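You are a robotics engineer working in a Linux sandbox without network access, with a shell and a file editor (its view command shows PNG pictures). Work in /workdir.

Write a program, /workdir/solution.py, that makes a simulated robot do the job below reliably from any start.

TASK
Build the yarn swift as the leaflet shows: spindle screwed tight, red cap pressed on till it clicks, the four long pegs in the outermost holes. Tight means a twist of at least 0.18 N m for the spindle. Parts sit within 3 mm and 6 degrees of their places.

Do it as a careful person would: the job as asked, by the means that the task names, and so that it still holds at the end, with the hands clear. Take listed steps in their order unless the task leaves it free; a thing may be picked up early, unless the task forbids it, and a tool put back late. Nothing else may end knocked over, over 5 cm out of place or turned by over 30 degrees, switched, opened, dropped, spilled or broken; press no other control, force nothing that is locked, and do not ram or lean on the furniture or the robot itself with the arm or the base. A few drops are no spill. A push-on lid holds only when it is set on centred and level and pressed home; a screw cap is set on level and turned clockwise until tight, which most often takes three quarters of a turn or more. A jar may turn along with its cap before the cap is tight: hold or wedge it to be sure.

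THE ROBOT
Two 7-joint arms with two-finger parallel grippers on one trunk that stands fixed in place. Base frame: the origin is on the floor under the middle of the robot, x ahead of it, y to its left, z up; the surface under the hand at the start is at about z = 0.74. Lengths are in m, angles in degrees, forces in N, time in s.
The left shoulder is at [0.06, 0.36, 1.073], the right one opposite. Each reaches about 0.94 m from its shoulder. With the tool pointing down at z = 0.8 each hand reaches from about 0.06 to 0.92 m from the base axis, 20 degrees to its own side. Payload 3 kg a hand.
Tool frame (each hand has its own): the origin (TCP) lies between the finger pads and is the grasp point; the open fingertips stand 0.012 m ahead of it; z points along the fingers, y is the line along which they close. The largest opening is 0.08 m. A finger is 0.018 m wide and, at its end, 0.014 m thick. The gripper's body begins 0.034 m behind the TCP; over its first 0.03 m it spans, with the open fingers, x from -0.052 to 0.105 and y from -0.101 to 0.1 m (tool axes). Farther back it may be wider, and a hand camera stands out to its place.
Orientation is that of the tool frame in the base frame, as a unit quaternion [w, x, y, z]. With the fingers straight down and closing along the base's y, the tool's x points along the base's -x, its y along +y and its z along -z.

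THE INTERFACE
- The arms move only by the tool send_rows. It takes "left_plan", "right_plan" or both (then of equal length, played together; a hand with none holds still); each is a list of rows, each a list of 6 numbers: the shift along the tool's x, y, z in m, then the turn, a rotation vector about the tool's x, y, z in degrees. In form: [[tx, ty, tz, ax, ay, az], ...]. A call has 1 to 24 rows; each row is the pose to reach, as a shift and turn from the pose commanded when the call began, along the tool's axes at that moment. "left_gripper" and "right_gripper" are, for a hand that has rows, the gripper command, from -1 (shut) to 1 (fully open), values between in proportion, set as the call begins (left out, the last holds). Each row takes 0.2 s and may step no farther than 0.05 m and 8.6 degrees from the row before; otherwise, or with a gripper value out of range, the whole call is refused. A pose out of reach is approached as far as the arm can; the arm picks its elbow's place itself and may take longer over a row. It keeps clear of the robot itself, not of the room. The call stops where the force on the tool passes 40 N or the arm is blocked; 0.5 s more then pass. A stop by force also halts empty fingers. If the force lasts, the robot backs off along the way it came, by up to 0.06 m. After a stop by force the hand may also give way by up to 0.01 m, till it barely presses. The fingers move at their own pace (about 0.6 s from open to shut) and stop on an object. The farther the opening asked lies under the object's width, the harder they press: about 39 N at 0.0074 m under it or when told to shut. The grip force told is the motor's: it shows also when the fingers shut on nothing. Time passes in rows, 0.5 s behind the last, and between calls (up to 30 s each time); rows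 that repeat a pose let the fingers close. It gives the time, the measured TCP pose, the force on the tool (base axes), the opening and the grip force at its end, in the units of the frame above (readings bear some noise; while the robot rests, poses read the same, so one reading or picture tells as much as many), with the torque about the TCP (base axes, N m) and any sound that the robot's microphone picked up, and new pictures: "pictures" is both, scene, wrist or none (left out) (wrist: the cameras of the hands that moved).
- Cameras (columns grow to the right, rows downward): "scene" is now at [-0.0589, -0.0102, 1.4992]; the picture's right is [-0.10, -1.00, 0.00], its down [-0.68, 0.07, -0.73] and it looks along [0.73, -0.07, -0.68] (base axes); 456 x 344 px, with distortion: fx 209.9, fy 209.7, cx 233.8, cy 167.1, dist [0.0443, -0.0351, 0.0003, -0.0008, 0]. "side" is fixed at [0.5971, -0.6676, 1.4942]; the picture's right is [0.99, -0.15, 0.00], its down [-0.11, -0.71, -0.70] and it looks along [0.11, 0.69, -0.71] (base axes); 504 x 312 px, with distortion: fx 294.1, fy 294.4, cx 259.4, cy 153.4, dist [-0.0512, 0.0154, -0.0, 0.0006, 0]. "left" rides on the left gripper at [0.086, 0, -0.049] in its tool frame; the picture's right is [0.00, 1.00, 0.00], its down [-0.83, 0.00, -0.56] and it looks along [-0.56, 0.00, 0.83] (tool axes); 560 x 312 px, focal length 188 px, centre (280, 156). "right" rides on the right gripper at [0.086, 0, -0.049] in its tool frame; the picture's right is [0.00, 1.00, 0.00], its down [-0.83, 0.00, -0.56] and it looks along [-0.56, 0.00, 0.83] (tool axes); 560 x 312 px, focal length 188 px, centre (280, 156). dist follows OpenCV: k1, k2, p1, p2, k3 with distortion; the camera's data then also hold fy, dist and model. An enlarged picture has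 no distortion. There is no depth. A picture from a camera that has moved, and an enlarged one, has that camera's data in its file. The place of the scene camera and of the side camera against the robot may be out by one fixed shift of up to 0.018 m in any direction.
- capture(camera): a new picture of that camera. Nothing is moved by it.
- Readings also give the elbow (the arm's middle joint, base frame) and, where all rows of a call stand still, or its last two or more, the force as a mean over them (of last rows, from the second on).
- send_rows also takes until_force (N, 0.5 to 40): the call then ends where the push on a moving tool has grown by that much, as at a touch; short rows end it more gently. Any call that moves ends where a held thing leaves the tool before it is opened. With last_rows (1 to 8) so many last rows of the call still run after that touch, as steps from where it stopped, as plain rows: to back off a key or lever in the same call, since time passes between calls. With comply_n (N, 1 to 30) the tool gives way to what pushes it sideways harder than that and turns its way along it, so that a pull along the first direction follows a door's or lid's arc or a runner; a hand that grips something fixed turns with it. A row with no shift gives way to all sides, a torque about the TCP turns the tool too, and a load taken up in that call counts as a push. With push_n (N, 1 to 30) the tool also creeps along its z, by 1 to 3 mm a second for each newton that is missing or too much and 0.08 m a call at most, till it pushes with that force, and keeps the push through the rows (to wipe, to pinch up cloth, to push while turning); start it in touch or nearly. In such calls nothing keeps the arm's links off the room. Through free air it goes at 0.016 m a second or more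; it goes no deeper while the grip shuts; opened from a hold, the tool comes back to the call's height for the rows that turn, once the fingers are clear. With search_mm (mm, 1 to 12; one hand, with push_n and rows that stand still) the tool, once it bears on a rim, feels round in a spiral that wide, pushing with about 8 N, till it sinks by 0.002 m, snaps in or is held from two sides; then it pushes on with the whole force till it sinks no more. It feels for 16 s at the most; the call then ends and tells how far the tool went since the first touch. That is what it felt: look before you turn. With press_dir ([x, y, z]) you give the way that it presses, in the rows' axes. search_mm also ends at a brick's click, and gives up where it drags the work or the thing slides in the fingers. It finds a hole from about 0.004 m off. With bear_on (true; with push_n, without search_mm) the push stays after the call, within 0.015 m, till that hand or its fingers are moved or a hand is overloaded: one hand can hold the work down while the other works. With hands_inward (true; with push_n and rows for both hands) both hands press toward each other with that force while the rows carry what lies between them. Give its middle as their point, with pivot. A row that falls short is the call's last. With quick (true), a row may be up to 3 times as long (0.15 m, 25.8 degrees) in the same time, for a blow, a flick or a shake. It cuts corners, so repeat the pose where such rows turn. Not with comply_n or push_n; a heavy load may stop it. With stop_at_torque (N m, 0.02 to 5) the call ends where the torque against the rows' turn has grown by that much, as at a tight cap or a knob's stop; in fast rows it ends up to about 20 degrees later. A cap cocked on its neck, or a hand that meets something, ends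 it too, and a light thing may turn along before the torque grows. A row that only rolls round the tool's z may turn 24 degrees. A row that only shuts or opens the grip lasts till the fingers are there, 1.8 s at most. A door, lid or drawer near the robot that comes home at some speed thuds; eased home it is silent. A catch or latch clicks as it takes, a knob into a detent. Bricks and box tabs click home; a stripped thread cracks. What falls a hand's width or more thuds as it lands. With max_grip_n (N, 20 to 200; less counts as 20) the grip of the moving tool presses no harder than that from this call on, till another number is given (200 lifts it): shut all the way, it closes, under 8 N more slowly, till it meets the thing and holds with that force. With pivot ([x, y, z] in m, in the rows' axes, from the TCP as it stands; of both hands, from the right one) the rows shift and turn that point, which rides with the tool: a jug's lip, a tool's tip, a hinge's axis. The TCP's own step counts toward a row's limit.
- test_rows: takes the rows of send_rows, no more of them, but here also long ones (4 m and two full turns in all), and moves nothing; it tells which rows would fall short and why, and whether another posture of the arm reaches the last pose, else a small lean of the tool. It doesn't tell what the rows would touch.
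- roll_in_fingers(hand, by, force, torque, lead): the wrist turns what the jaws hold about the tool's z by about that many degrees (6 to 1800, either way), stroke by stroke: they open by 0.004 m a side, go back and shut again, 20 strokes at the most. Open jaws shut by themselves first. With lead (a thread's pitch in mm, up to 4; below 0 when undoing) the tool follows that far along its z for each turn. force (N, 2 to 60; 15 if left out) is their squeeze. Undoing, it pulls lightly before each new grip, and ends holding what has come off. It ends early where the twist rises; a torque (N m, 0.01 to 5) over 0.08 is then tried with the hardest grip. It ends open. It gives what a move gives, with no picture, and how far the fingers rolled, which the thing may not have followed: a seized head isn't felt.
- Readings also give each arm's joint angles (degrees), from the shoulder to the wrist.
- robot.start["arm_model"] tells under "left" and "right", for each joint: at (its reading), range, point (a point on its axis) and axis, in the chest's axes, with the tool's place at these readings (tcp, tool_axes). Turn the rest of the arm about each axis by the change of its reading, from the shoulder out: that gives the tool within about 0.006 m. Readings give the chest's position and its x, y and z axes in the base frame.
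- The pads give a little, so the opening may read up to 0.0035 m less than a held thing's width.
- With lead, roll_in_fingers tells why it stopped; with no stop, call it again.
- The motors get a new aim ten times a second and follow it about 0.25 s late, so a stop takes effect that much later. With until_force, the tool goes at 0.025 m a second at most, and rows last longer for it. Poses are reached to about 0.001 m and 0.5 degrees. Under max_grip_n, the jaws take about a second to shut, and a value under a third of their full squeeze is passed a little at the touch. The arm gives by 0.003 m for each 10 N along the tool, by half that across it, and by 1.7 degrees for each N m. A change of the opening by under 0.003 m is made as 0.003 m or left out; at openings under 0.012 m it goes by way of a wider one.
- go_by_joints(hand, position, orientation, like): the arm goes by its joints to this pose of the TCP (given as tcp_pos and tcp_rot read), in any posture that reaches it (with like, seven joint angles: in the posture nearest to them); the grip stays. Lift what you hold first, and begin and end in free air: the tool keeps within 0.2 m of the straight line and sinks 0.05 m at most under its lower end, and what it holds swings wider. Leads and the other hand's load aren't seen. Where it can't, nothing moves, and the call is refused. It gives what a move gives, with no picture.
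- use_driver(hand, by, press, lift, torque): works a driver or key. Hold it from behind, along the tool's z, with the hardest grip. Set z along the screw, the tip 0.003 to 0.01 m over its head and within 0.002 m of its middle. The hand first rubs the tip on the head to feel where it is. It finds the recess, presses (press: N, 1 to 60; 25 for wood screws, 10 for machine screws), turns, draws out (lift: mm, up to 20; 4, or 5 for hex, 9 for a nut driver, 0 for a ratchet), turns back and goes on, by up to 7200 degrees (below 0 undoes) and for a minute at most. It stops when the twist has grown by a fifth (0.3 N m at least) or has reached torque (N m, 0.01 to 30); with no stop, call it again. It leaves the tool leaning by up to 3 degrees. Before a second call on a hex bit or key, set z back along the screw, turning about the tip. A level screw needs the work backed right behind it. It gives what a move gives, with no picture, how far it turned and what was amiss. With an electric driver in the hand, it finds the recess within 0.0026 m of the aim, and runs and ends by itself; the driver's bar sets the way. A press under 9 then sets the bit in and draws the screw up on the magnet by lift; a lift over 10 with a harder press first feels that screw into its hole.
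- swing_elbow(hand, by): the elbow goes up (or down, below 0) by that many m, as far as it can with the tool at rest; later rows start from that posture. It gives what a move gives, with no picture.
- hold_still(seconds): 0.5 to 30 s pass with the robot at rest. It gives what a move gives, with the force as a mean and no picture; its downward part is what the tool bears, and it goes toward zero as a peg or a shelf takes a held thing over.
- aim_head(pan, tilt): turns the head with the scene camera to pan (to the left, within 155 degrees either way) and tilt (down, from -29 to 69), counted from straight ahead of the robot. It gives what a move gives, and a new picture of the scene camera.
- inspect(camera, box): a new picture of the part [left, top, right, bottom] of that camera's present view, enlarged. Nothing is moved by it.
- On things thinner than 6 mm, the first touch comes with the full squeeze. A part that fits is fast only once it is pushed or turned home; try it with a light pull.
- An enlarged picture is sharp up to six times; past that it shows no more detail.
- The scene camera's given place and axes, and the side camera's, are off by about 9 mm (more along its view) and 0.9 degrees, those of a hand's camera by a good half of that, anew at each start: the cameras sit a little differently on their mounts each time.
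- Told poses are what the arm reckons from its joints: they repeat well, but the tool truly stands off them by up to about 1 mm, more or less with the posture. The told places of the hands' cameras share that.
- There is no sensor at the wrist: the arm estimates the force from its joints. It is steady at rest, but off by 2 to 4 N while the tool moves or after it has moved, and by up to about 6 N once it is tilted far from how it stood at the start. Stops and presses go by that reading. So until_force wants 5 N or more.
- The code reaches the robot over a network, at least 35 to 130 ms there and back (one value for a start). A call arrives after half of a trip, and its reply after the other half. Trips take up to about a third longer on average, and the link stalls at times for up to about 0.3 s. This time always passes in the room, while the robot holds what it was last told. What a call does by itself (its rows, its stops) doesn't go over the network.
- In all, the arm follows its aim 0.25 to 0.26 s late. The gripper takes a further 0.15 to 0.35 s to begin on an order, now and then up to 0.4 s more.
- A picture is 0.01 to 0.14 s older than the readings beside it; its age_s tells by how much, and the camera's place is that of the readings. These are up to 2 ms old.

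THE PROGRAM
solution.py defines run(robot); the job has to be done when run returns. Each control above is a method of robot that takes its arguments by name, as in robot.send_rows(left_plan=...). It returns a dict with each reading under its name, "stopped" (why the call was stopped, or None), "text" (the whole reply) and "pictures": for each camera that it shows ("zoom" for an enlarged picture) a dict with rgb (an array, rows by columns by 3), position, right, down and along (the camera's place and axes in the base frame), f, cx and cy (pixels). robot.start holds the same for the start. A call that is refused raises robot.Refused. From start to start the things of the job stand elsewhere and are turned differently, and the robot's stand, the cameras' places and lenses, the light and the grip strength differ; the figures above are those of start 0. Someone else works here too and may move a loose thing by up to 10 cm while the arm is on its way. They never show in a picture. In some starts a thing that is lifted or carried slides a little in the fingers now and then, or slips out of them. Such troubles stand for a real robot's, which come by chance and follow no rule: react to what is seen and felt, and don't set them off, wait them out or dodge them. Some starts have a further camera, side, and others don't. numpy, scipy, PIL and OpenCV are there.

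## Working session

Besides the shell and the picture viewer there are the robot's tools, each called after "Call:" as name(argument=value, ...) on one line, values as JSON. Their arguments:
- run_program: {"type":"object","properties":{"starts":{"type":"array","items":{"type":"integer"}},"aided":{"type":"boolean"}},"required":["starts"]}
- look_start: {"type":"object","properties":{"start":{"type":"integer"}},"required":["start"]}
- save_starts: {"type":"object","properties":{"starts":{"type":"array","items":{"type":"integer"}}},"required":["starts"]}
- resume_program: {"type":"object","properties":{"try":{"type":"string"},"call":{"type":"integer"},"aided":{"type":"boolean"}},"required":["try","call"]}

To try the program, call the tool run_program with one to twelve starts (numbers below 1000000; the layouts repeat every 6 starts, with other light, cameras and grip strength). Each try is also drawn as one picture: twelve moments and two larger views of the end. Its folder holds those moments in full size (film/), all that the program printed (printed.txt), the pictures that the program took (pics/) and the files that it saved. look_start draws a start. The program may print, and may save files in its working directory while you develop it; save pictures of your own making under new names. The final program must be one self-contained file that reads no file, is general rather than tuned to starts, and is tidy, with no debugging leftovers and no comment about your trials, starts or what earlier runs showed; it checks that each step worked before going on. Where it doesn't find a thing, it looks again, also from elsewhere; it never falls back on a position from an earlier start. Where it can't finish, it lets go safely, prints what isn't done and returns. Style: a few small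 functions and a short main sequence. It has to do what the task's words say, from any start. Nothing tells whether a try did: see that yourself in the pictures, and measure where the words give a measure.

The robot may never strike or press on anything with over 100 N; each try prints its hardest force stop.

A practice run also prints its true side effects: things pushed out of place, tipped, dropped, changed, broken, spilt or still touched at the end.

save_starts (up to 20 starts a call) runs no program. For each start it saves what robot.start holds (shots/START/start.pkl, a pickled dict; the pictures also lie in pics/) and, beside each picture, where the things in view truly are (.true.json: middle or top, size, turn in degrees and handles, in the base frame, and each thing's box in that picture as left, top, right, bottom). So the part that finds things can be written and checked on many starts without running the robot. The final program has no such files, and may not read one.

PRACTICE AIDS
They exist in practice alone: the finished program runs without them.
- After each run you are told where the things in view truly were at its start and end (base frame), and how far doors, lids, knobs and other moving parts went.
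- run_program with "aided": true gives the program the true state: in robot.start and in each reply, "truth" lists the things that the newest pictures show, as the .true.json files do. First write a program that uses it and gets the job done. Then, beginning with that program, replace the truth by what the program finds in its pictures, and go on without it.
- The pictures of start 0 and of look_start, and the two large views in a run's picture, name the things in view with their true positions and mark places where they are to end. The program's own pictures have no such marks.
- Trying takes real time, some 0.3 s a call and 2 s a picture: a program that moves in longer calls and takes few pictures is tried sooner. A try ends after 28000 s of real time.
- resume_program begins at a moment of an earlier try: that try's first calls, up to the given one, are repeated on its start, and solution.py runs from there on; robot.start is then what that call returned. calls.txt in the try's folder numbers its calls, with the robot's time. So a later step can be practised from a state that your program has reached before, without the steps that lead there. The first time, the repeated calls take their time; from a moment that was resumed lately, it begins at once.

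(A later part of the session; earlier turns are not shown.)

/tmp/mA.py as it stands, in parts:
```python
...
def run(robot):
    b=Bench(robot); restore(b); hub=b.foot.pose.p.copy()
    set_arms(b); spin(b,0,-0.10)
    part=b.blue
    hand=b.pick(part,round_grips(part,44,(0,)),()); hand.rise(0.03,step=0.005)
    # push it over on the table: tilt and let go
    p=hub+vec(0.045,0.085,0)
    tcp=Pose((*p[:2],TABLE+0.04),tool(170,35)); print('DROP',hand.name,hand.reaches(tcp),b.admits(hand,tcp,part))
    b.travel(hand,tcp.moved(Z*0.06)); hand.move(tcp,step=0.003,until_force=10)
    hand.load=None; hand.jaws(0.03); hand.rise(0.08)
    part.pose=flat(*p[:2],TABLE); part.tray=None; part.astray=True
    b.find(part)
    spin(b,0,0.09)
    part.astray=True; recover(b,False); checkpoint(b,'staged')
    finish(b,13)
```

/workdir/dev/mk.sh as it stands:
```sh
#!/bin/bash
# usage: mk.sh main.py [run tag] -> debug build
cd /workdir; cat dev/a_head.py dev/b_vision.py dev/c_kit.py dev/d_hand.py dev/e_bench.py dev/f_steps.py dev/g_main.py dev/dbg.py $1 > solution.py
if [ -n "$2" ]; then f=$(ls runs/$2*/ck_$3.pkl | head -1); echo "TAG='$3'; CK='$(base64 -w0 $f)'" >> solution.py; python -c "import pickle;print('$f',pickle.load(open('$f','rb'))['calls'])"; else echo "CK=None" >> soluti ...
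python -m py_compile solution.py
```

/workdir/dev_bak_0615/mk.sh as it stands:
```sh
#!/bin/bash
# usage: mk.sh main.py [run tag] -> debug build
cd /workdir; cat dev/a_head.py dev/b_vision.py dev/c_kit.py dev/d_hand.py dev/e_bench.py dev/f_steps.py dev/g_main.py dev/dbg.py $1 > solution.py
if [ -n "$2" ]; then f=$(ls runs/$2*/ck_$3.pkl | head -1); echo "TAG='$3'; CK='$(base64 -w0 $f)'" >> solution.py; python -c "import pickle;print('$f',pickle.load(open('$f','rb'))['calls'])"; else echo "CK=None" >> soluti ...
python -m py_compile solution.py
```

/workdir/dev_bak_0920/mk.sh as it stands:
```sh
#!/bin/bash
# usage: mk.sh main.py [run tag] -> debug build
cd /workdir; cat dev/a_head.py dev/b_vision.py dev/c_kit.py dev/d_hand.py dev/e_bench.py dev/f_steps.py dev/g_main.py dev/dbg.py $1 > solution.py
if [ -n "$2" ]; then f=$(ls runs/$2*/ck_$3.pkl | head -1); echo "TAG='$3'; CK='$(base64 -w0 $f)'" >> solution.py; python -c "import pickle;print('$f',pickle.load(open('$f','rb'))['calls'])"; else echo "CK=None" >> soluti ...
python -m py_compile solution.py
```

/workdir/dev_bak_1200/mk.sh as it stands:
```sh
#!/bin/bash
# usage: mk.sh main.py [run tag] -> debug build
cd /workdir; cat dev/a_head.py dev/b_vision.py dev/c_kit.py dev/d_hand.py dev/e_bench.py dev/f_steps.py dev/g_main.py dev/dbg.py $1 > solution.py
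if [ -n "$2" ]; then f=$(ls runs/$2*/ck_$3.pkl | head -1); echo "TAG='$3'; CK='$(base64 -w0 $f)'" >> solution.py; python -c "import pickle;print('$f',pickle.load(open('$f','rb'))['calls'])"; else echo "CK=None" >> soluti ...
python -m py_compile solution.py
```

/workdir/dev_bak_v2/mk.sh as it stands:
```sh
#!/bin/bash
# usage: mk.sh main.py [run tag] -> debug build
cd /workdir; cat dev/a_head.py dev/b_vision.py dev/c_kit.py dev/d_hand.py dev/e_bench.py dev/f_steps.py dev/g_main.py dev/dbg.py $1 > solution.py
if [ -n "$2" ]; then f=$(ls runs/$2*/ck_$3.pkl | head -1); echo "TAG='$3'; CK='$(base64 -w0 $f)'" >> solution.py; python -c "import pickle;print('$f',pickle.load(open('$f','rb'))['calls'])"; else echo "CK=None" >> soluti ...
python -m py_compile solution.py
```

Call:
resume_program(try="087_start60", call=745, aided=true)

```text
start 60: the program crashed; ended at 1307 s after 32 calls; force stops 0; side effects: swift tail is still touched; picture: runs/088_start60/film.png
truly, at the start (base frame, m): swift foot middle [0.806, -0.067, 0.75], turned -117.0 degrees; cross foot middle [0.804, 0.177, 0.75], turned 2.0 degrees; spacer ring middle [0.867, -0.288, 0.777], turned -92.0 degrees; bearing washer middle [0.865, -0.353, 0.774], turned -92.0 degrees; top washer middle [0.864, -0.408, 0.774], turned -92.0 degrees; dark swift arm middle [0.678, -0.097, 0.748], turned -90.0 degrees; pale swift arm middle [0.594, -0.103, 0.748], turned -88.0 degrees; skein peg middle [0.757, 0.283, 0.798], turned -87.0 degrees; skein peg middle [0.802, 0.285, 0.798], turned -87.0 degrees; skein peg middle [0.847, 0.287, 0.798], turned -87.0 degrees; skein peg middle [0.892, 0.289, 0.798], turned -87.0 degrees; yarn end peg middle [0.712, 0.281, 0.773], turned -87.0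 degrees; spindle middle [0.796, -0.301, 0.786], turned -92.0 degrees; spindle cap middle [0.794, -0.381, 0.776], turned -92.0 degrees; parts board middle [0.83, -0.342, 0.758], turned -92.0 degrees
truly, at the end (base frame, m): swift foot middle [0.687, -0.12, 0.75], turned -107.0 degrees; cross foot middle [0.687, -0.119, 0.75], turned -17.0 degrees; spacer ring middle [0.687, -0.119, 0.781], turned -79.0 degrees; bearing washer middle [0.687, -0.119, 0.788], turned -6.0 degrees; top washer middle [0.687, -0.12, 0.809], turned 91.0 degrees; dark swift arm middle [0.687, -0.12, 0.799], turned 121.0 degrees; pale swift arm middle [0.687, -0.12, 0.799], turned -149.0 degrees; skein peg middle [0.794, -0.3, 0.845], turned -141.0 degrees; skein peg middle [0.506, -0.228, 0.845], turned 129.0 degrees; skein peg middle [0.58, 0.059, 0.845], turned 44.0 degrees; skein peg middle [0.867, -0.012, 0.845], turned -45.0 degrees; yarn end peg middle [0.722, 0.116, 0.825], turned 52.0 degrees; spindle middle [0.687, -0.12, 0.782], turned -112.0 degrees; spindle cap middle [0.687, -0.12, 0.825], turned -92.0 degrees; peg holder middle [0.802, 0.286, 0.75], turned -87.0 degrees; leaflet middle [1.112, 0.012, 0.873], turned -77.0 degrees
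SPIN -60.1 0 right
  fit 1 dark arm q=0.96 (0.6874 -0.0202 0.7905 yaw 0.32 lean 0.10) true [0.687, -0.021] bot 0.791 yaw -180.0 tilt 0
  fit 2 dark arm q=0.95 (0.6865 -0.0203 0.7904 yaw -59.73 lean 0.02) true [0.686, -0.02] bot 0.791 yaw 120.0 tilt 0
SPIN 0.0 -100 right
  fit 3 dark arm q=0.95 (0.6867 -0.0202 0.7905 yaw -59.63 lean 0.06) true [0.686, -0.02] bot 0.791 yaw 120.0 tilt 0
  fit 4 dark arm q=0.94 (0.6873 -0.1195 0.7907 yaw -58.84 lean 0.03) true [0.687, -0.12] bot 0.791 yaw 121.0 tilt 0
  fit 5 yarn end peg q=0.74 (0.7122 0.2828 0.7459 yaw 2.99 lean 0.78) true [0.712, 0.281] bot 0.746 yaw -87.0 tilt 0
DROP left False False
   #777 t=1307 l p=[0.7271 0.1114 0.8405] F=[-0.8 -0.2  0.9] T=[0.0, -0.19, -0.04] op=0.0126 {} ['left hand out of reach, approached as far as the arm can: row 10 (row 10: the arm is stretched; short by 0.006 m and 4.0 degrees)']
Traceback (most recent call last):
  File "solution.py", line 1865, in run
    b.travel(hand,tcp.moved(Z*0.06)); hand.move(tcp,step=0.003,until_force=10)
    ~~~~~~~~^^^^^^^^^^^^^^^^^^^^^^^^
  File "solution.py", line 830, in travel
    raise Trouble(f"the {hand.name} hand was stopped on its way")
<run_path>.Trouble: the left hand was stopped on its way
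```

```bash
cd /workdir && cat > dev/l.sh <<'EOF'
#!/bin/bash
grep -v '^[ .]*$' /workdir/runs/$1*/printed.txt | grep -v "parts board q\|peg holder q\|calibrate" | sed -E 's/^ +//; s/ true \[/ T[/; s/ bot / /; s/yaw //g' | cut -c1-${W:-150}
EOF
chmod +x dev/l.sh; dev/l.sh 088
```

```text
SPIN -60.1 0 right
fit 1 dark arm q=0.96 (0.6874 -0.0202 0.7905 0.32 lean 0.10) T[0.687, -0.021] 0.791 -180.0 tilt 0
fit 2 dark arm q=0.95 (0.6865 -0.0203 0.7904 -59.73 lean 0.02) T[0.686, -0.02] 0.791 120.0 tilt 0
SPIN 0.0 -100 right
fit 3 dark arm q=0.95 (0.6867 -0.0202 0.7905 -59.63 lean 0.06) T[0.686, -0.02] 0.791 120.0 tilt 0
fit 4 dark arm q=0.94 (0.6873 -0.1195 0.7907 -58.84 lean 0.03) T[0.687, -0.12] 0.791 121.0 tilt 0
fit 5 yarn end peg q=0.74 (0.7122 0.2828 0.7459 2.99 lean 0.78) T[0.712, 0.281] 0.746 -87.0 tilt 0
DROP left False False
#777 t=1307 l p=[0.7271 0.1114 0.8405] F=[-0.8 -0.2  0.9] T=[0.0, -0.19, -0.04] op=0.0126 {} ['left hand out of reach, approached as far as the arm ca
Traceback (most recent call last):
File "<frozen runpy>", line 203, in _run_module_as_main
File "<frozen runpy>", line 88, in _run_code
File "solution.py", line 1865, in run
b.travel(hand,tcp.moved(Z*0.06)); hand.move(tcp,step=0.003,until_force=10)
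~~~~~~~~^^^^^^^^^^^^^^^^^^^^^^^^
File "solution.py", line 830, in travel
raise Trouble(f"the {hand.name} hand was stopped on its way")
<run_path>.Trouble: the left hand was stopped on its way
```

```bash
cd /workdir && sed -i 's/tool(170,35)/tool(10,35)/; s/p=hub+vec(0.045,0.085,0)/p=hub+vec(0.05,0.075,0)/' /tmp/mA.py && dev/mk.sh /tmp/mA.py 087_start60 pegs
```

```text
runs/087_start60/ck_pegs.pkl 745
```

Call:
resume_program(try="087_start60", call=745, aided=true)

```text
start 60: the program ran to its end; ended at 1979 s after 387 calls; force stops 0; side effects: none; picture: runs/089_start60/film.png
truly, at the start (base frame, m): swift foot middle [0.806, -0.067, 0.75], turned -117.0 degrees; cross foot middle [0.804, 0.177, 0.75], turned 2.0 degrees; spacer ring middle [0.867, -0.288, 0.777], turned -92.0 degrees; bearing washer middle [0.865, -0.353, 0.774], turned -92.0 degrees; top washer middle [0.864, -0.408, 0.774], turned -92.0 degrees; dark swift arm middle [0.678, -0.097, 0.748], turned -90.0 degrees; pale swift arm middle [0.594, -0.103, 0.748], turned -88.0 degrees; skein peg middle [0.757, 0.283, 0.798], turned -87.0 degrees; skein peg middle [0.802, 0.285, 0.798], turned -87.0 degrees; skein peg middle [0.847, 0.287, 0.798], turned -87.0 degrees; skein peg middle [0.892, 0.289, 0.798], turned -87.0 degrees; yarn end peg middle [0.712, 0.281, 0.773], turned -87.0 degrees; spindle middle [0.796, -0.301, 0.786], turned -92.0 degrees; spindle cap middle [0.794, -0.381, 0.776], turned -92.0 degrees; parts board middle [0.83, -0.342, 0.758], turned -92.0 degrees
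truly, at the end (base frame, m): swift foot middle [0.688, -0.032, 0.75], turned -107.0 degrees; cross foot middle [0.688, -0.032, 0.75], turned -17.0 degrees; spacer ring middle [0.688, -0.032, 0.781], turned -79.0 degrees; top washer middle [0.688, -0.032, 0.809], turned 91.0 degrees; dark swift arm middle [0.688, -0.032, 0.799], turned 120.0 degrees; pale swift arm middle [0.688, -0.032, 0.799], turned -150.0 degrees; skein peg middle [0.791, -0.215, 0.845], turned -143.0 degrees; skein peg middle [0.506, -0.137, 0.845], turned 128.0 degrees; skein peg middle [0.586, 0.149, 0.845], turned 42.0 degrees; skein peg middle [0.869, 0.073, 0.845], turned -47.0 degrees; yarn end peg middle [0.752, 0.006, 0.82], turned -50.0 degrees; spindle middle [0.688, -0.032, 0.782], turned -113.0 degrees; spindle cap middle [0.688, -0.032, 0.825], turned -94.0 degrees; parts board middle [0.83, -0.342, 0.758], turned -92.0 degrees; peg holder middle [0.802, 0.286, 0.75], turned -87.0 degrees
17, -0.13, 0.17] op=0.0241 {'push_n': 12.0} ['heard: snap']
   cap 0 -1.3 [-5.  -3.3  9.1]
CHECKPOINT cap2 1121
SPIN -60.6 0 right
  fit 88 dark arm q=0.95 (0.6885 -0.0315 0.7904 yaw 0.25 lean 0.09) true [0.688, -0.032] bot 0.791 yaw -180.0 tilt 0
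  fit 89 dark arm q=0.95 (0.6885 -0.0314 0.7905 yaw -60.43 lean 0.06) true [0.688, -0.032] bot 0.791 yaw 120.0 tilt 0
CHECKPOINT finish 1131
ALL DONE
                                                                                                                                                                                                                                                                                                                                                                                                                                                                                                                                                                                                                                                                                                                                                                                                                                                                                                                                                                                                                                                                                                                                                                                                                                                                                                                                                                                                                                                                                                                                                                                                                                                                                                                                                                                                                                                                                                                                                                                                                                                                                                                                                                                    .
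```

```bash
cd /workdir && dev/l.sh 089 | tail -n +8
```

```text
DROP left True False
#777 t=1308 l p=[0.7374 0.0531 0.7795] F=[ 1.  -2.5  1.1] T=[0.3, 0.36, 0.29] op=0.0126 {'until_force': 10} ['the left forearm leant on something, up 
#778 t=1310 l p=[0.7374 0.0541 0.7793] F=[ 1.2 -3.1  2.1] T=[0.45, 0.38, 0.34] op=0.0296 {} ['heard: snap']
fit 6 yarn end peg q=0.86 (0.7705 0.0605 0.7454 9.22 lean 90.44) T[0.742, 0.054] 0.739 -81.0 tilt 90 find
SPIN 0.0 90 right
fit 7 dark arm q=0.95 (0.6894 -0.1217 0.7905 -63.00 lean 0.15) T[0.689, -0.122] 0.791 117.0 tilt 0
fit 8 dark arm q=0.95 (0.6887 -0.0328 0.7906 -63.66 lean 0.03) T[0.688, -0.033] 0.791 116.0 tilt 0
fit 14 dark arm q=0.71 (0.6886 -0.0325 0.7906 -63.76 lean 0.44) T[0.688, -0.033] 0.791 116.0 tilt 0 find
fit 15 yarn end peg q=0.35 (0.7109 0.0925 0.7600 179.69 lean 0.66) T[0.736, 0.099] 0.737 -82.0 tilt 90 find
fit 16 yarn end peg q=0.80 (0.7636 0.1052 0.7437 7.74 lean 91.00) T[0.736, 0.099] 0.737 -82.0 tilt 90 find
CHECKPOINT staged 814
START TEST 814
SPIN 0.0 -40 right
fit 17 dark arm q=0.86 (0.6886 -0.0328 0.7909 -63.68 lean 0.43) T[0.688, -0.033] 0.791 116.0 tilt 0
fit 18 dark arm q=0.95 (0.6890 -0.0724 0.7905 -63.46 lean 0.03) T[0.689, -0.073] 0.791 116.0 tilt 0
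fit 19 yarn end peg q=0.86 (0.7622 0.1034 0.7461 -171.85 lean 89.94) T[0.736, 0.099] 0.737 -82.0 tilt 90
fit 20 held yarn end peg q=0.77 (0.7483 0.0951 0.7596 99.01 lean 84.51) T[0.744, 0.12] 0.751 -167.0 tilt 85
fit 21 yarn end peg q=0.85 (0.7432 0.0924 0.7461 97.00 lean 89.94) T[0.74, 0.118] 0.738 -173.0 tilt 90
fit 22 yarn end peg q=0.85 (0.7436 0.0923 0.7459 -83.03 lean 90.04) T[0.74, 0.118] 0.738 -173.0 tilt 90
fit 23 held yarn end peg q=0.97 (0.7429 0.0917 0.7757 -84.95 lean 90.23) T[0.74, 0.117] 0.768 -174.0 tilt 90
fit 24 held yarn end peg q=0.52 (0.6208 0.2047 0.7696 -61.38 lean 6.92) T[0.622, 0.201] 0.769 39.0 tilt 10
fit 25 held yarn end peg q=0.93 (0.6199 0.2064 0.7697 -61.31 lean 9.36) T[0.622, 0.201] 0.769 39.0 tilt 10 wide
SPIN 0.0 43 right
fit 26 dark arm q=0.91 (0.6888 -0.0725 0.7904 -63.45 lean 0.01) T[0.689, -0.073] 0.791 116.0 tilt 0
fit 27 dark arm q=0.95 (0.6890 -0.0303 0.7905 -63.78 lean 0.03) T[0.689, -0.03] 0.791 116.0 tilt 0
SPIN 63.8 0 right
fit 28 dark arm q=0.80 (0.6888 -0.0301 0.7905 -63.78 lean 0.02) T[0.689, -0.03] 0.791 116.0 tilt 0
fit 29 dark arm q=0.95 (0.6891 -0.0301 0.7906 0.28 lean 0.05) T[0.689, -0.03] 0.791 -180.0 tilt 0
fit 30 skein peg 2 q=0.80 (0.6869 -0.2401 0.7927 -79.53 lean 1.03) T[0.686, -0.241] 0.793 -172.0 tilt 1
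fit 31 held yarn end peg q=0.81 (0.6896 0.0187 0.8368 -89.95 lean 0.71) T[0.689, 0.017] 0.837 11.0 tilt 1
fit 32 held yarn end peg q=0.82 (0.6892 0.0178 0.8176 -89.91 lean 0.84) T[0.689, 0.017] 0.818 11.0 tilt 0
fit 33 hole in the pale arm q=0.93 (0.6902 0.0458 0.7908 89.34 lean 0.07) 
yarn end peg: the yarn end peg sits badly in the fingers
CHECKPOINT trouble897 897
fit 36 dark arm q=0.87 (0.6889 -0.0299 0.7905 0.23 lean 0.08) T[0.689, -0.03] 0.791 -180.0 tilt 0 find
fit 37 skein peg 2 q=0.80 (0.6866 -0.2402 0.7931 -78.88 lean 1.08) T[0.686, -0.241] 0.793 -172.0 tilt 1
fit 38 held yarn end peg q=0.79 (0.6896 0.0192 0.8371 -89.91 lean 0.67) T[0.689, 0.018] 0.837 11.0 tilt 1
fit 39 held yarn end peg q=0.80 (0.6895 0.0176 0.8175 -90.36 lean 0.67) T[0.689, 0.017] 0.818 10.0 tilt 0
fit 40 held yarn end peg q=0.91 (0.6895 0.0173 0.8172 -90.34 lean 0.48) T[0.689, 0.017] 0.818 10.0 tilt 0 wide
fit 41 hole in the pale arm q=0.93 (0.6902 0.0460 0.7908 89.36 lean 0.12) 
yarn end peg: the yarn end peg sits badly in the fingers
CHECKPOINT trouble925 925
#929 t=1633 l p=[0.7388 0.1441 0.8848] F=[ 0.3 -1.8  2.5] T=[0.12, 0.21, 0.26] op=0.0119 {'until_force': 10} ['heard: pop', 'stopped in row 11 (left h
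#930 t=1634 l p=[0.7386 0.1442 0.8818] F=[0.8 0.2 5.6] T=[0.29, 0.49, 0.16] op=0.0119 {'until_force': 10} ['stopped in row 4 (left hand): touch']
#931 t=1636 l p=[0.739  0.1444 0.8788] F=[0.6 0.3 9.1] T=[0.52, 0.43, 0.17] op=0.0119 {'until_force': 10} ['stopped in row 4 (left hand): touch']
yarn end peg: the left hand was stopped on its way
CHECKPOINT trouble931 931
fit 49 dark arm q=0.89 (0.6883 -0.0307 0.7903 -0.56 lean 0.08) T[0.689, -0.031] 0.791 179.0 tilt 0 find
fit 50 yarn end peg q=0.00 (0.6886 0.0452 0.7928 -89.23 lean 0.00) T[0.513, 0.497] 0.956 -83.0 tilt 48 find
fit 51 yarn end peg q=0.32 (0.5318 0.4949 0.7398 -167.01 lean 0.63) T[0.513, 0.497] 0.956 -83.0 tilt 48 find
fit 52 yarn end peg q=0.00 (0.6886 0.0452 0.7928 -89.23 lean 0.00) T[0.514, 0.549] 0.956 -83.0 tilt 48 find
fit 53 yarn end peg q=0.45 (0.5341 0.5459 0.7400 160.03 lean 0.97) T[0.514, 0.549] 0.956 -83.0 tilt 48 find
fit 54 yarn end peg q=0.28 (0.6643 0.0440 0.7928 -88.29 lean 0.82) T[0.512, 0.418] 0.956 -83.0 tilt 48 find
fit 55 yarn end peg q=0.35 (0.5317 0.4029 0.7466 -177.41 lean 88.78) T[0.512, 0.418] 0.956 -83.0 tilt 48 find
fit 56 held yarn end peg q=0.85 (0.5317 0.4186 0.9906 179.83 lean 47.29) T[0.512, 0.417] 0.986 -83.0 tilt 48
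fit 57 held yarn end peg q=0.46 (0.5840 0.3991 0.7705 -40.76 lean 5.84) T[0.586, 0.397] 0.770 60.0 tilt 10
fit 58 held yarn end peg q=0.88 (0.5819 0.4007 0.7704 -40.72 lean 9.29) T[0.586, 0.397] 0.770 60.0 tilt 10 wide
fit 59 skein peg 2 q=0.82 (0.6862 -0.2404 0.7930 -79.00 lean 1.09) T[0.686, -0.241] 0.793 -172.0 tilt 1
fit 60 held yarn end peg q=0.64 (0.6891 0.0170 0.8373 -89.92 lean 0.43) T[0.689, 0.016] 0.838 11.0 tilt 1
fit 61 held yarn end peg q=0.75 (0.6894 0.0169 0.8373 -89.87 lean 0.22) T[0.689, 0.016] 0.838 11.0 tilt 1 wide
fit 62 held yarn end peg q=0.80 (0.6885 0.0169 0.8176 -89.87 lean 0.51) T[0.688, 0.015] 0.818 11.0 tilt 1
fit 63 held yarn end peg q=0.94 (0.6885 0.0164 0.8171 -89.83 lean 0.22) T[0.688, 0.016] 0.818 11.0 tilt 1 wide
fit 64 hole in the pale arm q=0.93 (0.6899 0.0454 0.7908 89.26 lean 0.11) 
yarn end peg: the yarn end peg sits badly in the fingers
CHECKPOINT trouble995 995
#999 t=1767 l p=[0.7386 0.1448 0.8855] F=[ 1.9 -0.1  3.9] T=[0.36, 0.13, -0.02] op=0.0119 {'until_force': 10} ['stopped in row 11 (left hand): touch']
#1000 t=1768 l p=[0.7391 0.1459 0.8821] F=[ 0.  -1.1  4.4] T=[0.18, 0.3, 0.17] op=0.0119 {'until_force': 10} ['stopped in row 4 (left hand): touch']
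#1001 t=1769 l p=[0.7394 0.1468 0.8789] F=[-0.1 -0.8  7.6] T=[0.47, 0.26, 0.15] op=0.0119 {'until_force': 10} ['stopped in row 4 (left hand): touch']
yarn end peg: the left hand was stopped on its way
CHECKPOINT trouble1001 1001
fit 69 dark arm q=0.85 (0.6884 -0.0306 0.7903 -0.44 lean 0.03) T[0.689, -0.031] 0.791 179.0 tilt 0 find
fit 70 yarn end peg q=0.00 (0.6884 0.0455 0.7928 -88.86 lean 0.00) T[0.512, 0.497] 0.956 -82.0 tilt 48 find
fit 71 yarn end peg q=0.22 (0.4806 0.4769 0.7467 -177.40 lean 90.16) T[0.512, 0.497] 0.956 -82.0 tilt 48 find
fit 72 yarn end peg q=0.00 (0.6884 0.0455 0.7928 -88.86 lean 0.00) T[0.513, 0.55] 0.955 -83.0 tilt 48 find
fit 73 yarn end peg q=0.22 (0.4589 0.5564 0.7482 -179.55 lean 90.13) T[0.513, 0.55] 0.955 -83.0 tilt 48 find
fit 74 yarn end peg q=0.26 (0.6648 0.0415 0.7922 -104.42 lean 0.64) T[0.513, 0.417] 0.956 -83.0 tilt 48 find
fit 75 yarn end peg q=0.27 (0.5322 0.4142 0.7401 -167.00 lean 0.15) T[0.513, 0.417] 0.956 -83.0 tilt 48 find
fit 76 held yarn end peg q=0.84 (0.5331 0.4180 0.9916 179.89 lean 47.96) T[0.513, 0.417] 0.987 -83.0 tilt 48
fit 77 held yarn end peg q=0.51 (0.5840 0.3980 0.7694 -40.87 lean 5.93) T[0.586, 0.396] 0.769 59.0 tilt 9
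fit 78 held yarn end peg q=0.90 (0.5820 0.3995 0.7696 -40.83 lean 8.79) T[0.586, 0.396] 0.769 59.0 tilt 9 wide
fit 79 skein peg 2 q=0.80 (0.6867 -0.2412 0.7933 -79.03 lean 1.03) T[0.686, -0.242] 0.793 -172.0 tilt 1
fit 80 held yarn end peg q=0.82 (0.6893 0.0183 0.8381 -89.97 lean 0.73) T[0.688, 0.016] 0.838 10.0 tilt 1
fit 81 held yarn end peg q=0.86 (0.6882 0.0165 0.8174 -90.00 lean 0.39) T[0.688, 0.015] 0.817 10.0 tilt 1
fit 82 hole in the pale arm q=0.93 (0.6899 0.0449 0.7909 89.35 lean 0.12) 
push 19:0 16:1 14:1 12:2 11:4 10:6 8:7 6:7 4:7 1:6 -0:9 -1:14 -1:18
fit 83 yarn end peg q=0.72 (0.6884 0.0453 0.7920 -90.02 lean 3.58) T[0.688, 0.043] 0.793 10.0 tilt 3
CHECKPOINT blue 1099
fit 84 red cap q=0.88 (0.6886 -0.0315 0.8133 -90.00 lean 0.04) T[0.689, -0.031] 0.814 -95.0 tilt 0
fit 85 held red cap q=0.94 (0.6624 -0.0433 0.8528 -90.01 lean 2.06) T[0.664, -0.043] 0.853 -95.0 tilt 2
fit 86 held red cap q=0.83 (0.6638 -0.0435 0.8317 -90.11 lean 0.19) T[0.665, -0.043] 0.832 -95.0 tilt 1
fit 87 pale arm q=0.91 (0.6882 -0.0317 0.7908 90.40 lean 0.17) T[0.688, -0.032] 0.791 -90.0 tilt 0
#1117 t=1950 r p=[ 0.6891 -0.0308  0.8257] F=[-5.  -3.3  9.1] T=[0.17, -0.13, 0.17] op=0.0241 {'push_n': 12.0} ['heard: snap']
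cap 0 -1.3 [-5.  -3.3  9.1]
CHECKPOINT cap2 1121
SPIN -60.6 0 right
fit 88 dark arm q=0.95 (0.6885 -0.0315 0.7904 0.25 lean 0.09) T[0.688, -0.032] 0.791 -180.0 tilt 0
fit 89 dark arm q=0.95 (0.6885 -0.0314 0.7905 -60.43 lean 0.06) T[0.688, -0.032] 0.791 120.0 tilt 0
CHECKPOINT finish 1131
ALL DONE
```

```bash
cd /workdir; ls; ls dev; md5sum solution.py cand_v3.py; wc -l dev/[a-g]_*.py; cat dev/fin.sh; cat dev/mk.sh
```

```text
__pycache__
cand_v2.py
cand_v3.py
dev
dev_bak_0615
dev_bak_0920
dev_bak_1200
dev_bak_1410
dev_bak_1715
dev_bak_v2
dev_v3
final_v1.py
pics
runs
shots
solution.py
start0
a_head.py
b_vision.py
base.py
c_kit.py
d_hand.py
dbg.py
e_bench.py
ed.py
f_steps.py
fin.sh
fing.pkl
g_main.py
kin.py
l.sh
m1.py
m10.py
m11.py
m12.py
m13.py
m14.py
m15.py
m16.py
m2.py
m3.py
m4.py
m5.py
m6.py
m7.py
m8.py
m9.py
mk.sh
mont.py
mounts.pkl
off.py
p.sh
q.sh
s.sh
show2.py
showlog.py
stats.py
t_a.py
t_b.py
t_cal.py
t_cal2.py
t_cal3.py
t_cap.py
t_col.py
t_dim.py
t_fing.py
t_fing2.py
t_fit.py
t_fk.py
t_flip.py
t_flip2.py
t_flip3.py
t_held.py
t_id.py
t_ik.py
t_ik2.py
t_lie.py
t_lie2.py
t_moved.py
t_moved2.py
t_multi.py
t_peg.py
t_reach.py
t_sp.py
t_surv.py
t_sw.py
vis.py
9b9948ba0e96bbae8dcd48b573b12488  solution.py
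b5be56f86942235278ca97ff53f43ac8  cand_v3.py
   98 dev/a_head.py
  291 dev/b_vision.py
   95 dev/c_kit.py
  240 dev/d_hand.py
  427 dev/e_bench.py
  545 dev/f_steps.py
   61 dev/g_main.py
 1757 total
#!/bin/bash
# final build without debugging
cd /workdir; cat dev/a_head.py dev/b_vision.py dev/c_kit.py dev/d_hand.py dev/e_bench.py dev/f_steps.py dev/g_main.py | grep -v '# DEBUG' > solution.py
python -m py_compile solution.py; wc solution.py; grep -n "DBG\|log_fit" solution.py
#!/bin/bash
# usage: mk.sh main.py [run tag] -> debug build
cd /workdir; cat dev/a_head.py dev/b_vision.py dev/c_kit.py dev/d_hand.py dev/e_bench.py dev/f_steps.py dev/g_main.py dev/dbg.py $1 > solution.py
if [ -n "$2" ]; then f=$(ls runs/$2*/ck_$3.pkl | head -1); echo "TAG='$3'; CK='$(base64 -w0 $f)'" >> solution.py; python -c "import pickle;print('$f',pickle.load(open('$f','rb'))['calls'])"; else echo "CK=None" >> solution.py; fi
python -m py_compile solution.py
```

```bash
cd /workdir; cat dev/a_head.py dev/c_kit.py
```

```text
"""Builds the yarn swift.

Every part is found and measured by laying its outline on the edges in the hand cameras' pictures.
Each step ends with a check; after a mishap the table is looked over and the step is begun anew.
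"""
from contextlib import suppress

import cv2
import numpy as np
from scipy.linalg import eigh
from scipy.ndimage import maximum_filter
from scipy.optimize import least_squares
from scipy.spatial.transform import Rotation

MM = 0.001
TABLE = 0.74
X, Y, Z = np.eye(3)
CAMERA = np.array([0.086, 0, -0.049])
CAMERA_AXES = np.array([[0, -0.8273, -0.5618], [1, 0, 0], [0, -0.5618, 0.8273]])


class Trouble(Exception):
    """A step did not work."""


class Lost(Trouble):
    """A thing is not where it was last seen."""

    def __init__(self, thing, how):
        super().__init__(f"the {thing.name} {how}")
        thing.whole.astray = True


# ---------------------------------------------------------------- geometry

def vec(*a):
    return np.array(a, float)


def norm(v):
    return float(np.linalg.norm(v))


def turn(rotvec):
    return Rotation.from_rotvec(rotvec, degrees=True).as_matrix()


def rotvec(R):
    return Rotation.from_matrix(R).as_rotvec(degrees=True)


def wrap(angle, period=360):
    return (angle + period / 2) % period - period / 2


def heading(v):
    return float(np.degrees(np.arctan2(v[1], v[0])))


def towards(yaw):
    return turn(Z * yaw)[:, 0]


def tool(side, tilt=0):
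    """Fingers down and the camera towards the heading `side`; tilt raises the camera."""
    return turn(Z * (side + 180)) @ turn(Y * (180 + tilt))


class Pose:
    def __init__(self, p, R=np.eye(3)):
        self.p, self.R = np.array(p, float), R

    def __mul__(self, other):
        return Pose(self.p + self.R @ other.p, self.R @ other.R)

    def __call__(self, points):
        return np.asarray(points, float) @ self.R.T + self.p

    def inverse(self):
        return Pose(-self.R.T @ self.p, self.R.T)

    def moved(self, shift, spin=(0, 0, 0)):
        return Pose(self.p + shift, turn(spin) @ self.R)

    def swung(self, spin, pivot):
        return Pose(pivot + turn(spin) @ (self.p - pivot), turn(spin) @ self.R)

    @property
    def yaw(self):
        return heading(self.R[:, 0])

    @property
    def lean(self):
        return float(np.degrees(np.arccos(np.clip(self.R[2, 2], -1, 1))))


def flat(x, y, z, yaw=0):
    return Pose((x, y, z), turn(Z * yaw))


# ---------------------------------------------------------------- the kit

class Thing:
    """A part or a tray. Its origin is the middle of its underside; sizes are given in mm."""

    def __init__(self, name, size, colours, outline, tray=None, slot=None, blocks=None):
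        self.name, self.colours, self.outline, self.tray = name, colours, outline, tray
        self.size = vec(*size) * MM
        self.is_round, self.is_slim = size[0] == size[1], size[2] > 4 * size[0]
        self.is_ring = self.is_round and size[2] < size[0] / 2
        self.slot = None if slot is None else Pose(vec(*slot) * MM)
        self.blocks = np.array(blocks or [(size[0] / 2, size[1] / 2, 0, size[2])]) * MM
        self.hull = np.vstack([self.surface(*block) for block in self.blocks])
        self.play = 2 if self.is_slim and not blocks else 0.2
        self.whole = self
        self.pose = self.seat = None
        self.built = self.astray = False

    def surface(self, l, w, z0, z1):
        if self.is_round:
            rim = circle(l / MM, 0)[::3, :2] * MM
        else:
            rim = np.array([(x, y) for x in np.linspace(-l, l, int(l / 0.005)) for y in (-w, w)])
        return np.array([(x, y, z) for x, y in rim for z in np.linspace(z0, z1, 2 + int((z1 - z0) / 0.025))])

    @property
    def middle(self):
        return self.pose(Z * self.size[2] / 2)

    def gaps(self, points):
        """For each block, how far the points lie beside it and over it."""
        x, y, z = self.pose.inverse()(points).T
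        return [(np.hypot(x, y) - l if self.is_round else np.maximum(abs(x) - l, abs(y) - w), z - top)
                for l, w, _, top in self.blocks]

    def distance(self, points):
        """How far the points keep from the thing and from the space under it."""
        return min(np.maximum(beside, over + MM).min() for beside, over in self.gaps(points))

    def laid(self, point, yaw, lean=0):
        """Its pose when it rests on the table with its middle over the point."""
        R = turn(Z * yaw) @ turn(Y * lean)
        return Pose(point - vec(*R[:2, 2] * self.size[2] / 2, (self.hull @ R[2]).min()), R)

    def levelled(self, pose, point=None, spin=0):
        """The pose set level on the table: where it is, or at another point and turned."""
        point = vec(*pose(Z * self.size[2] / 2)[:2], TABLE) if point is None else point
        return self.laid(point, heading(pose.R[:, 1]) - 90 + spin, 90 * round(pose.lean / 90))

    def rests(self, place):
        """The ways in which it may lie at a place on the table."""
        if not self.is_round:
            return [place]
        if self.is_slim:
            return [place] + [self.laid(place.p, place.yaw + yaw, 90) for yaw in (0, 180)]
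        if self.is_ring:
            leaning = [self.laid(place.p, yaw, lean) for lean in (30, 55) for yaw in range(0, 360, 30)]
            return [place] + [self.laid(place.p, yaw, 90) for yaw in range(0, 180, 15)] + leaning
        return [place, self.laid(place.p, 0, 180)] + [self.laid(place.p, yaw, 90) for yaw in range(0, 360, 20)]

    def screens(self, margin):
        return [(self.pose, vec(-l, -w, z0) - margin, vec(l, w, z1) + margin) for l, w, z0, z1 in self.blocks]


CAP = turned((12, 0), (12, 9.5), (12.9, 15), (11, 21), (5.5, 24))
LONG_PEG = turned((3, 0), (4.5, 1.5), (4.5, 14), (7, 14), (6.95, 100.2), (4, 104.4))
SHORT_PEG = turned((2, 0), (3, 1), (3, 14), (6.5, 14), (6.5, 50.6), (3.7, 54.2))
PEG_HOLES = [(s * r, 4.75) for s in (1, -1) for r in (130, 170, 210)]
ANY = ("white", "pale", "dark", "brass", "red")


class Kit:
    def __init__(self):
        pale = ("pale",)
        self.board = Thing("parts board", (190, 130, 24), ANY, bar(190, 130, 24))
        self.holder = Thing("peg holder", (230, 50, 20), pale, bar(230, 50, 20))
        self.foot = Thing("swift foot", (240, 40, 20), pale, bar(240, 40, 20, [(0, 4.2), (0, 7)], 1))
        self.cross = Thing("cross foot", (240, 40, 20), pale, bar(240, 40, 20, [(0, 4.5)], -1))
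        self.dark = Thing("dark arm", (460, 30, 16), ("dark",), bar(460, 30, 16, PEG_HOLES + [(0, 4.2)], 1))
        self.pale = Thing("pale arm", (460, 30, 16), pale,
                          bar(460, 30, 16, PEG_HOLES + [(0, 4.2), (75, 3.4), (-75, 3.4)], -1))
        self.spindle = Thing("spindle", (8, 8, 80), ("white",), spindle_outline, self.board,
                             (-40, -35, 6), [(4, 4, 0, 80), (15, 15, 18, 34)])
        self.spacer = Thing("spacer ring", (36, 36, 10), ("dark",), ring(18, 10), self.board, (-55, 35, 32))
        self.bearing = Thing("bearing washer", (42, 42, 5), ("white",), ring(21, 5), self.board, (10, 35, 32))
        self.washer = Thing("top washer", (28, 28, 5), ("brass",), ring(14, 5), self.board, (65, 35, 32))
        self.cap = Thing("red cap", (26, 26, 24), ("red",), CAP, self.board, (40, -35, 24))
        self.pegs = [Thing(f"skein peg {i + 1}", (14, 14, 104), pale, LONG_PEG, self.holder, (x, 0, 6.3))
                     for i, x in enumerate((-45, 0, 45, 90))]
        self.blue = Thing("yarn end peg", (13, 13, 54), ("blue",), SHORT_PEG, self.holder, (-90, 0, 6.3))
        self.rotor = [self.dark, self.pale, *self.pegs, self.blue]
        self.things = [self.board, self.holder, self.foot, self.cross, self.dark, self.pale, self.spindle,
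                       self.spacer, self.bearing, self.washer, self.cap, *self.pegs, self.blue]
```

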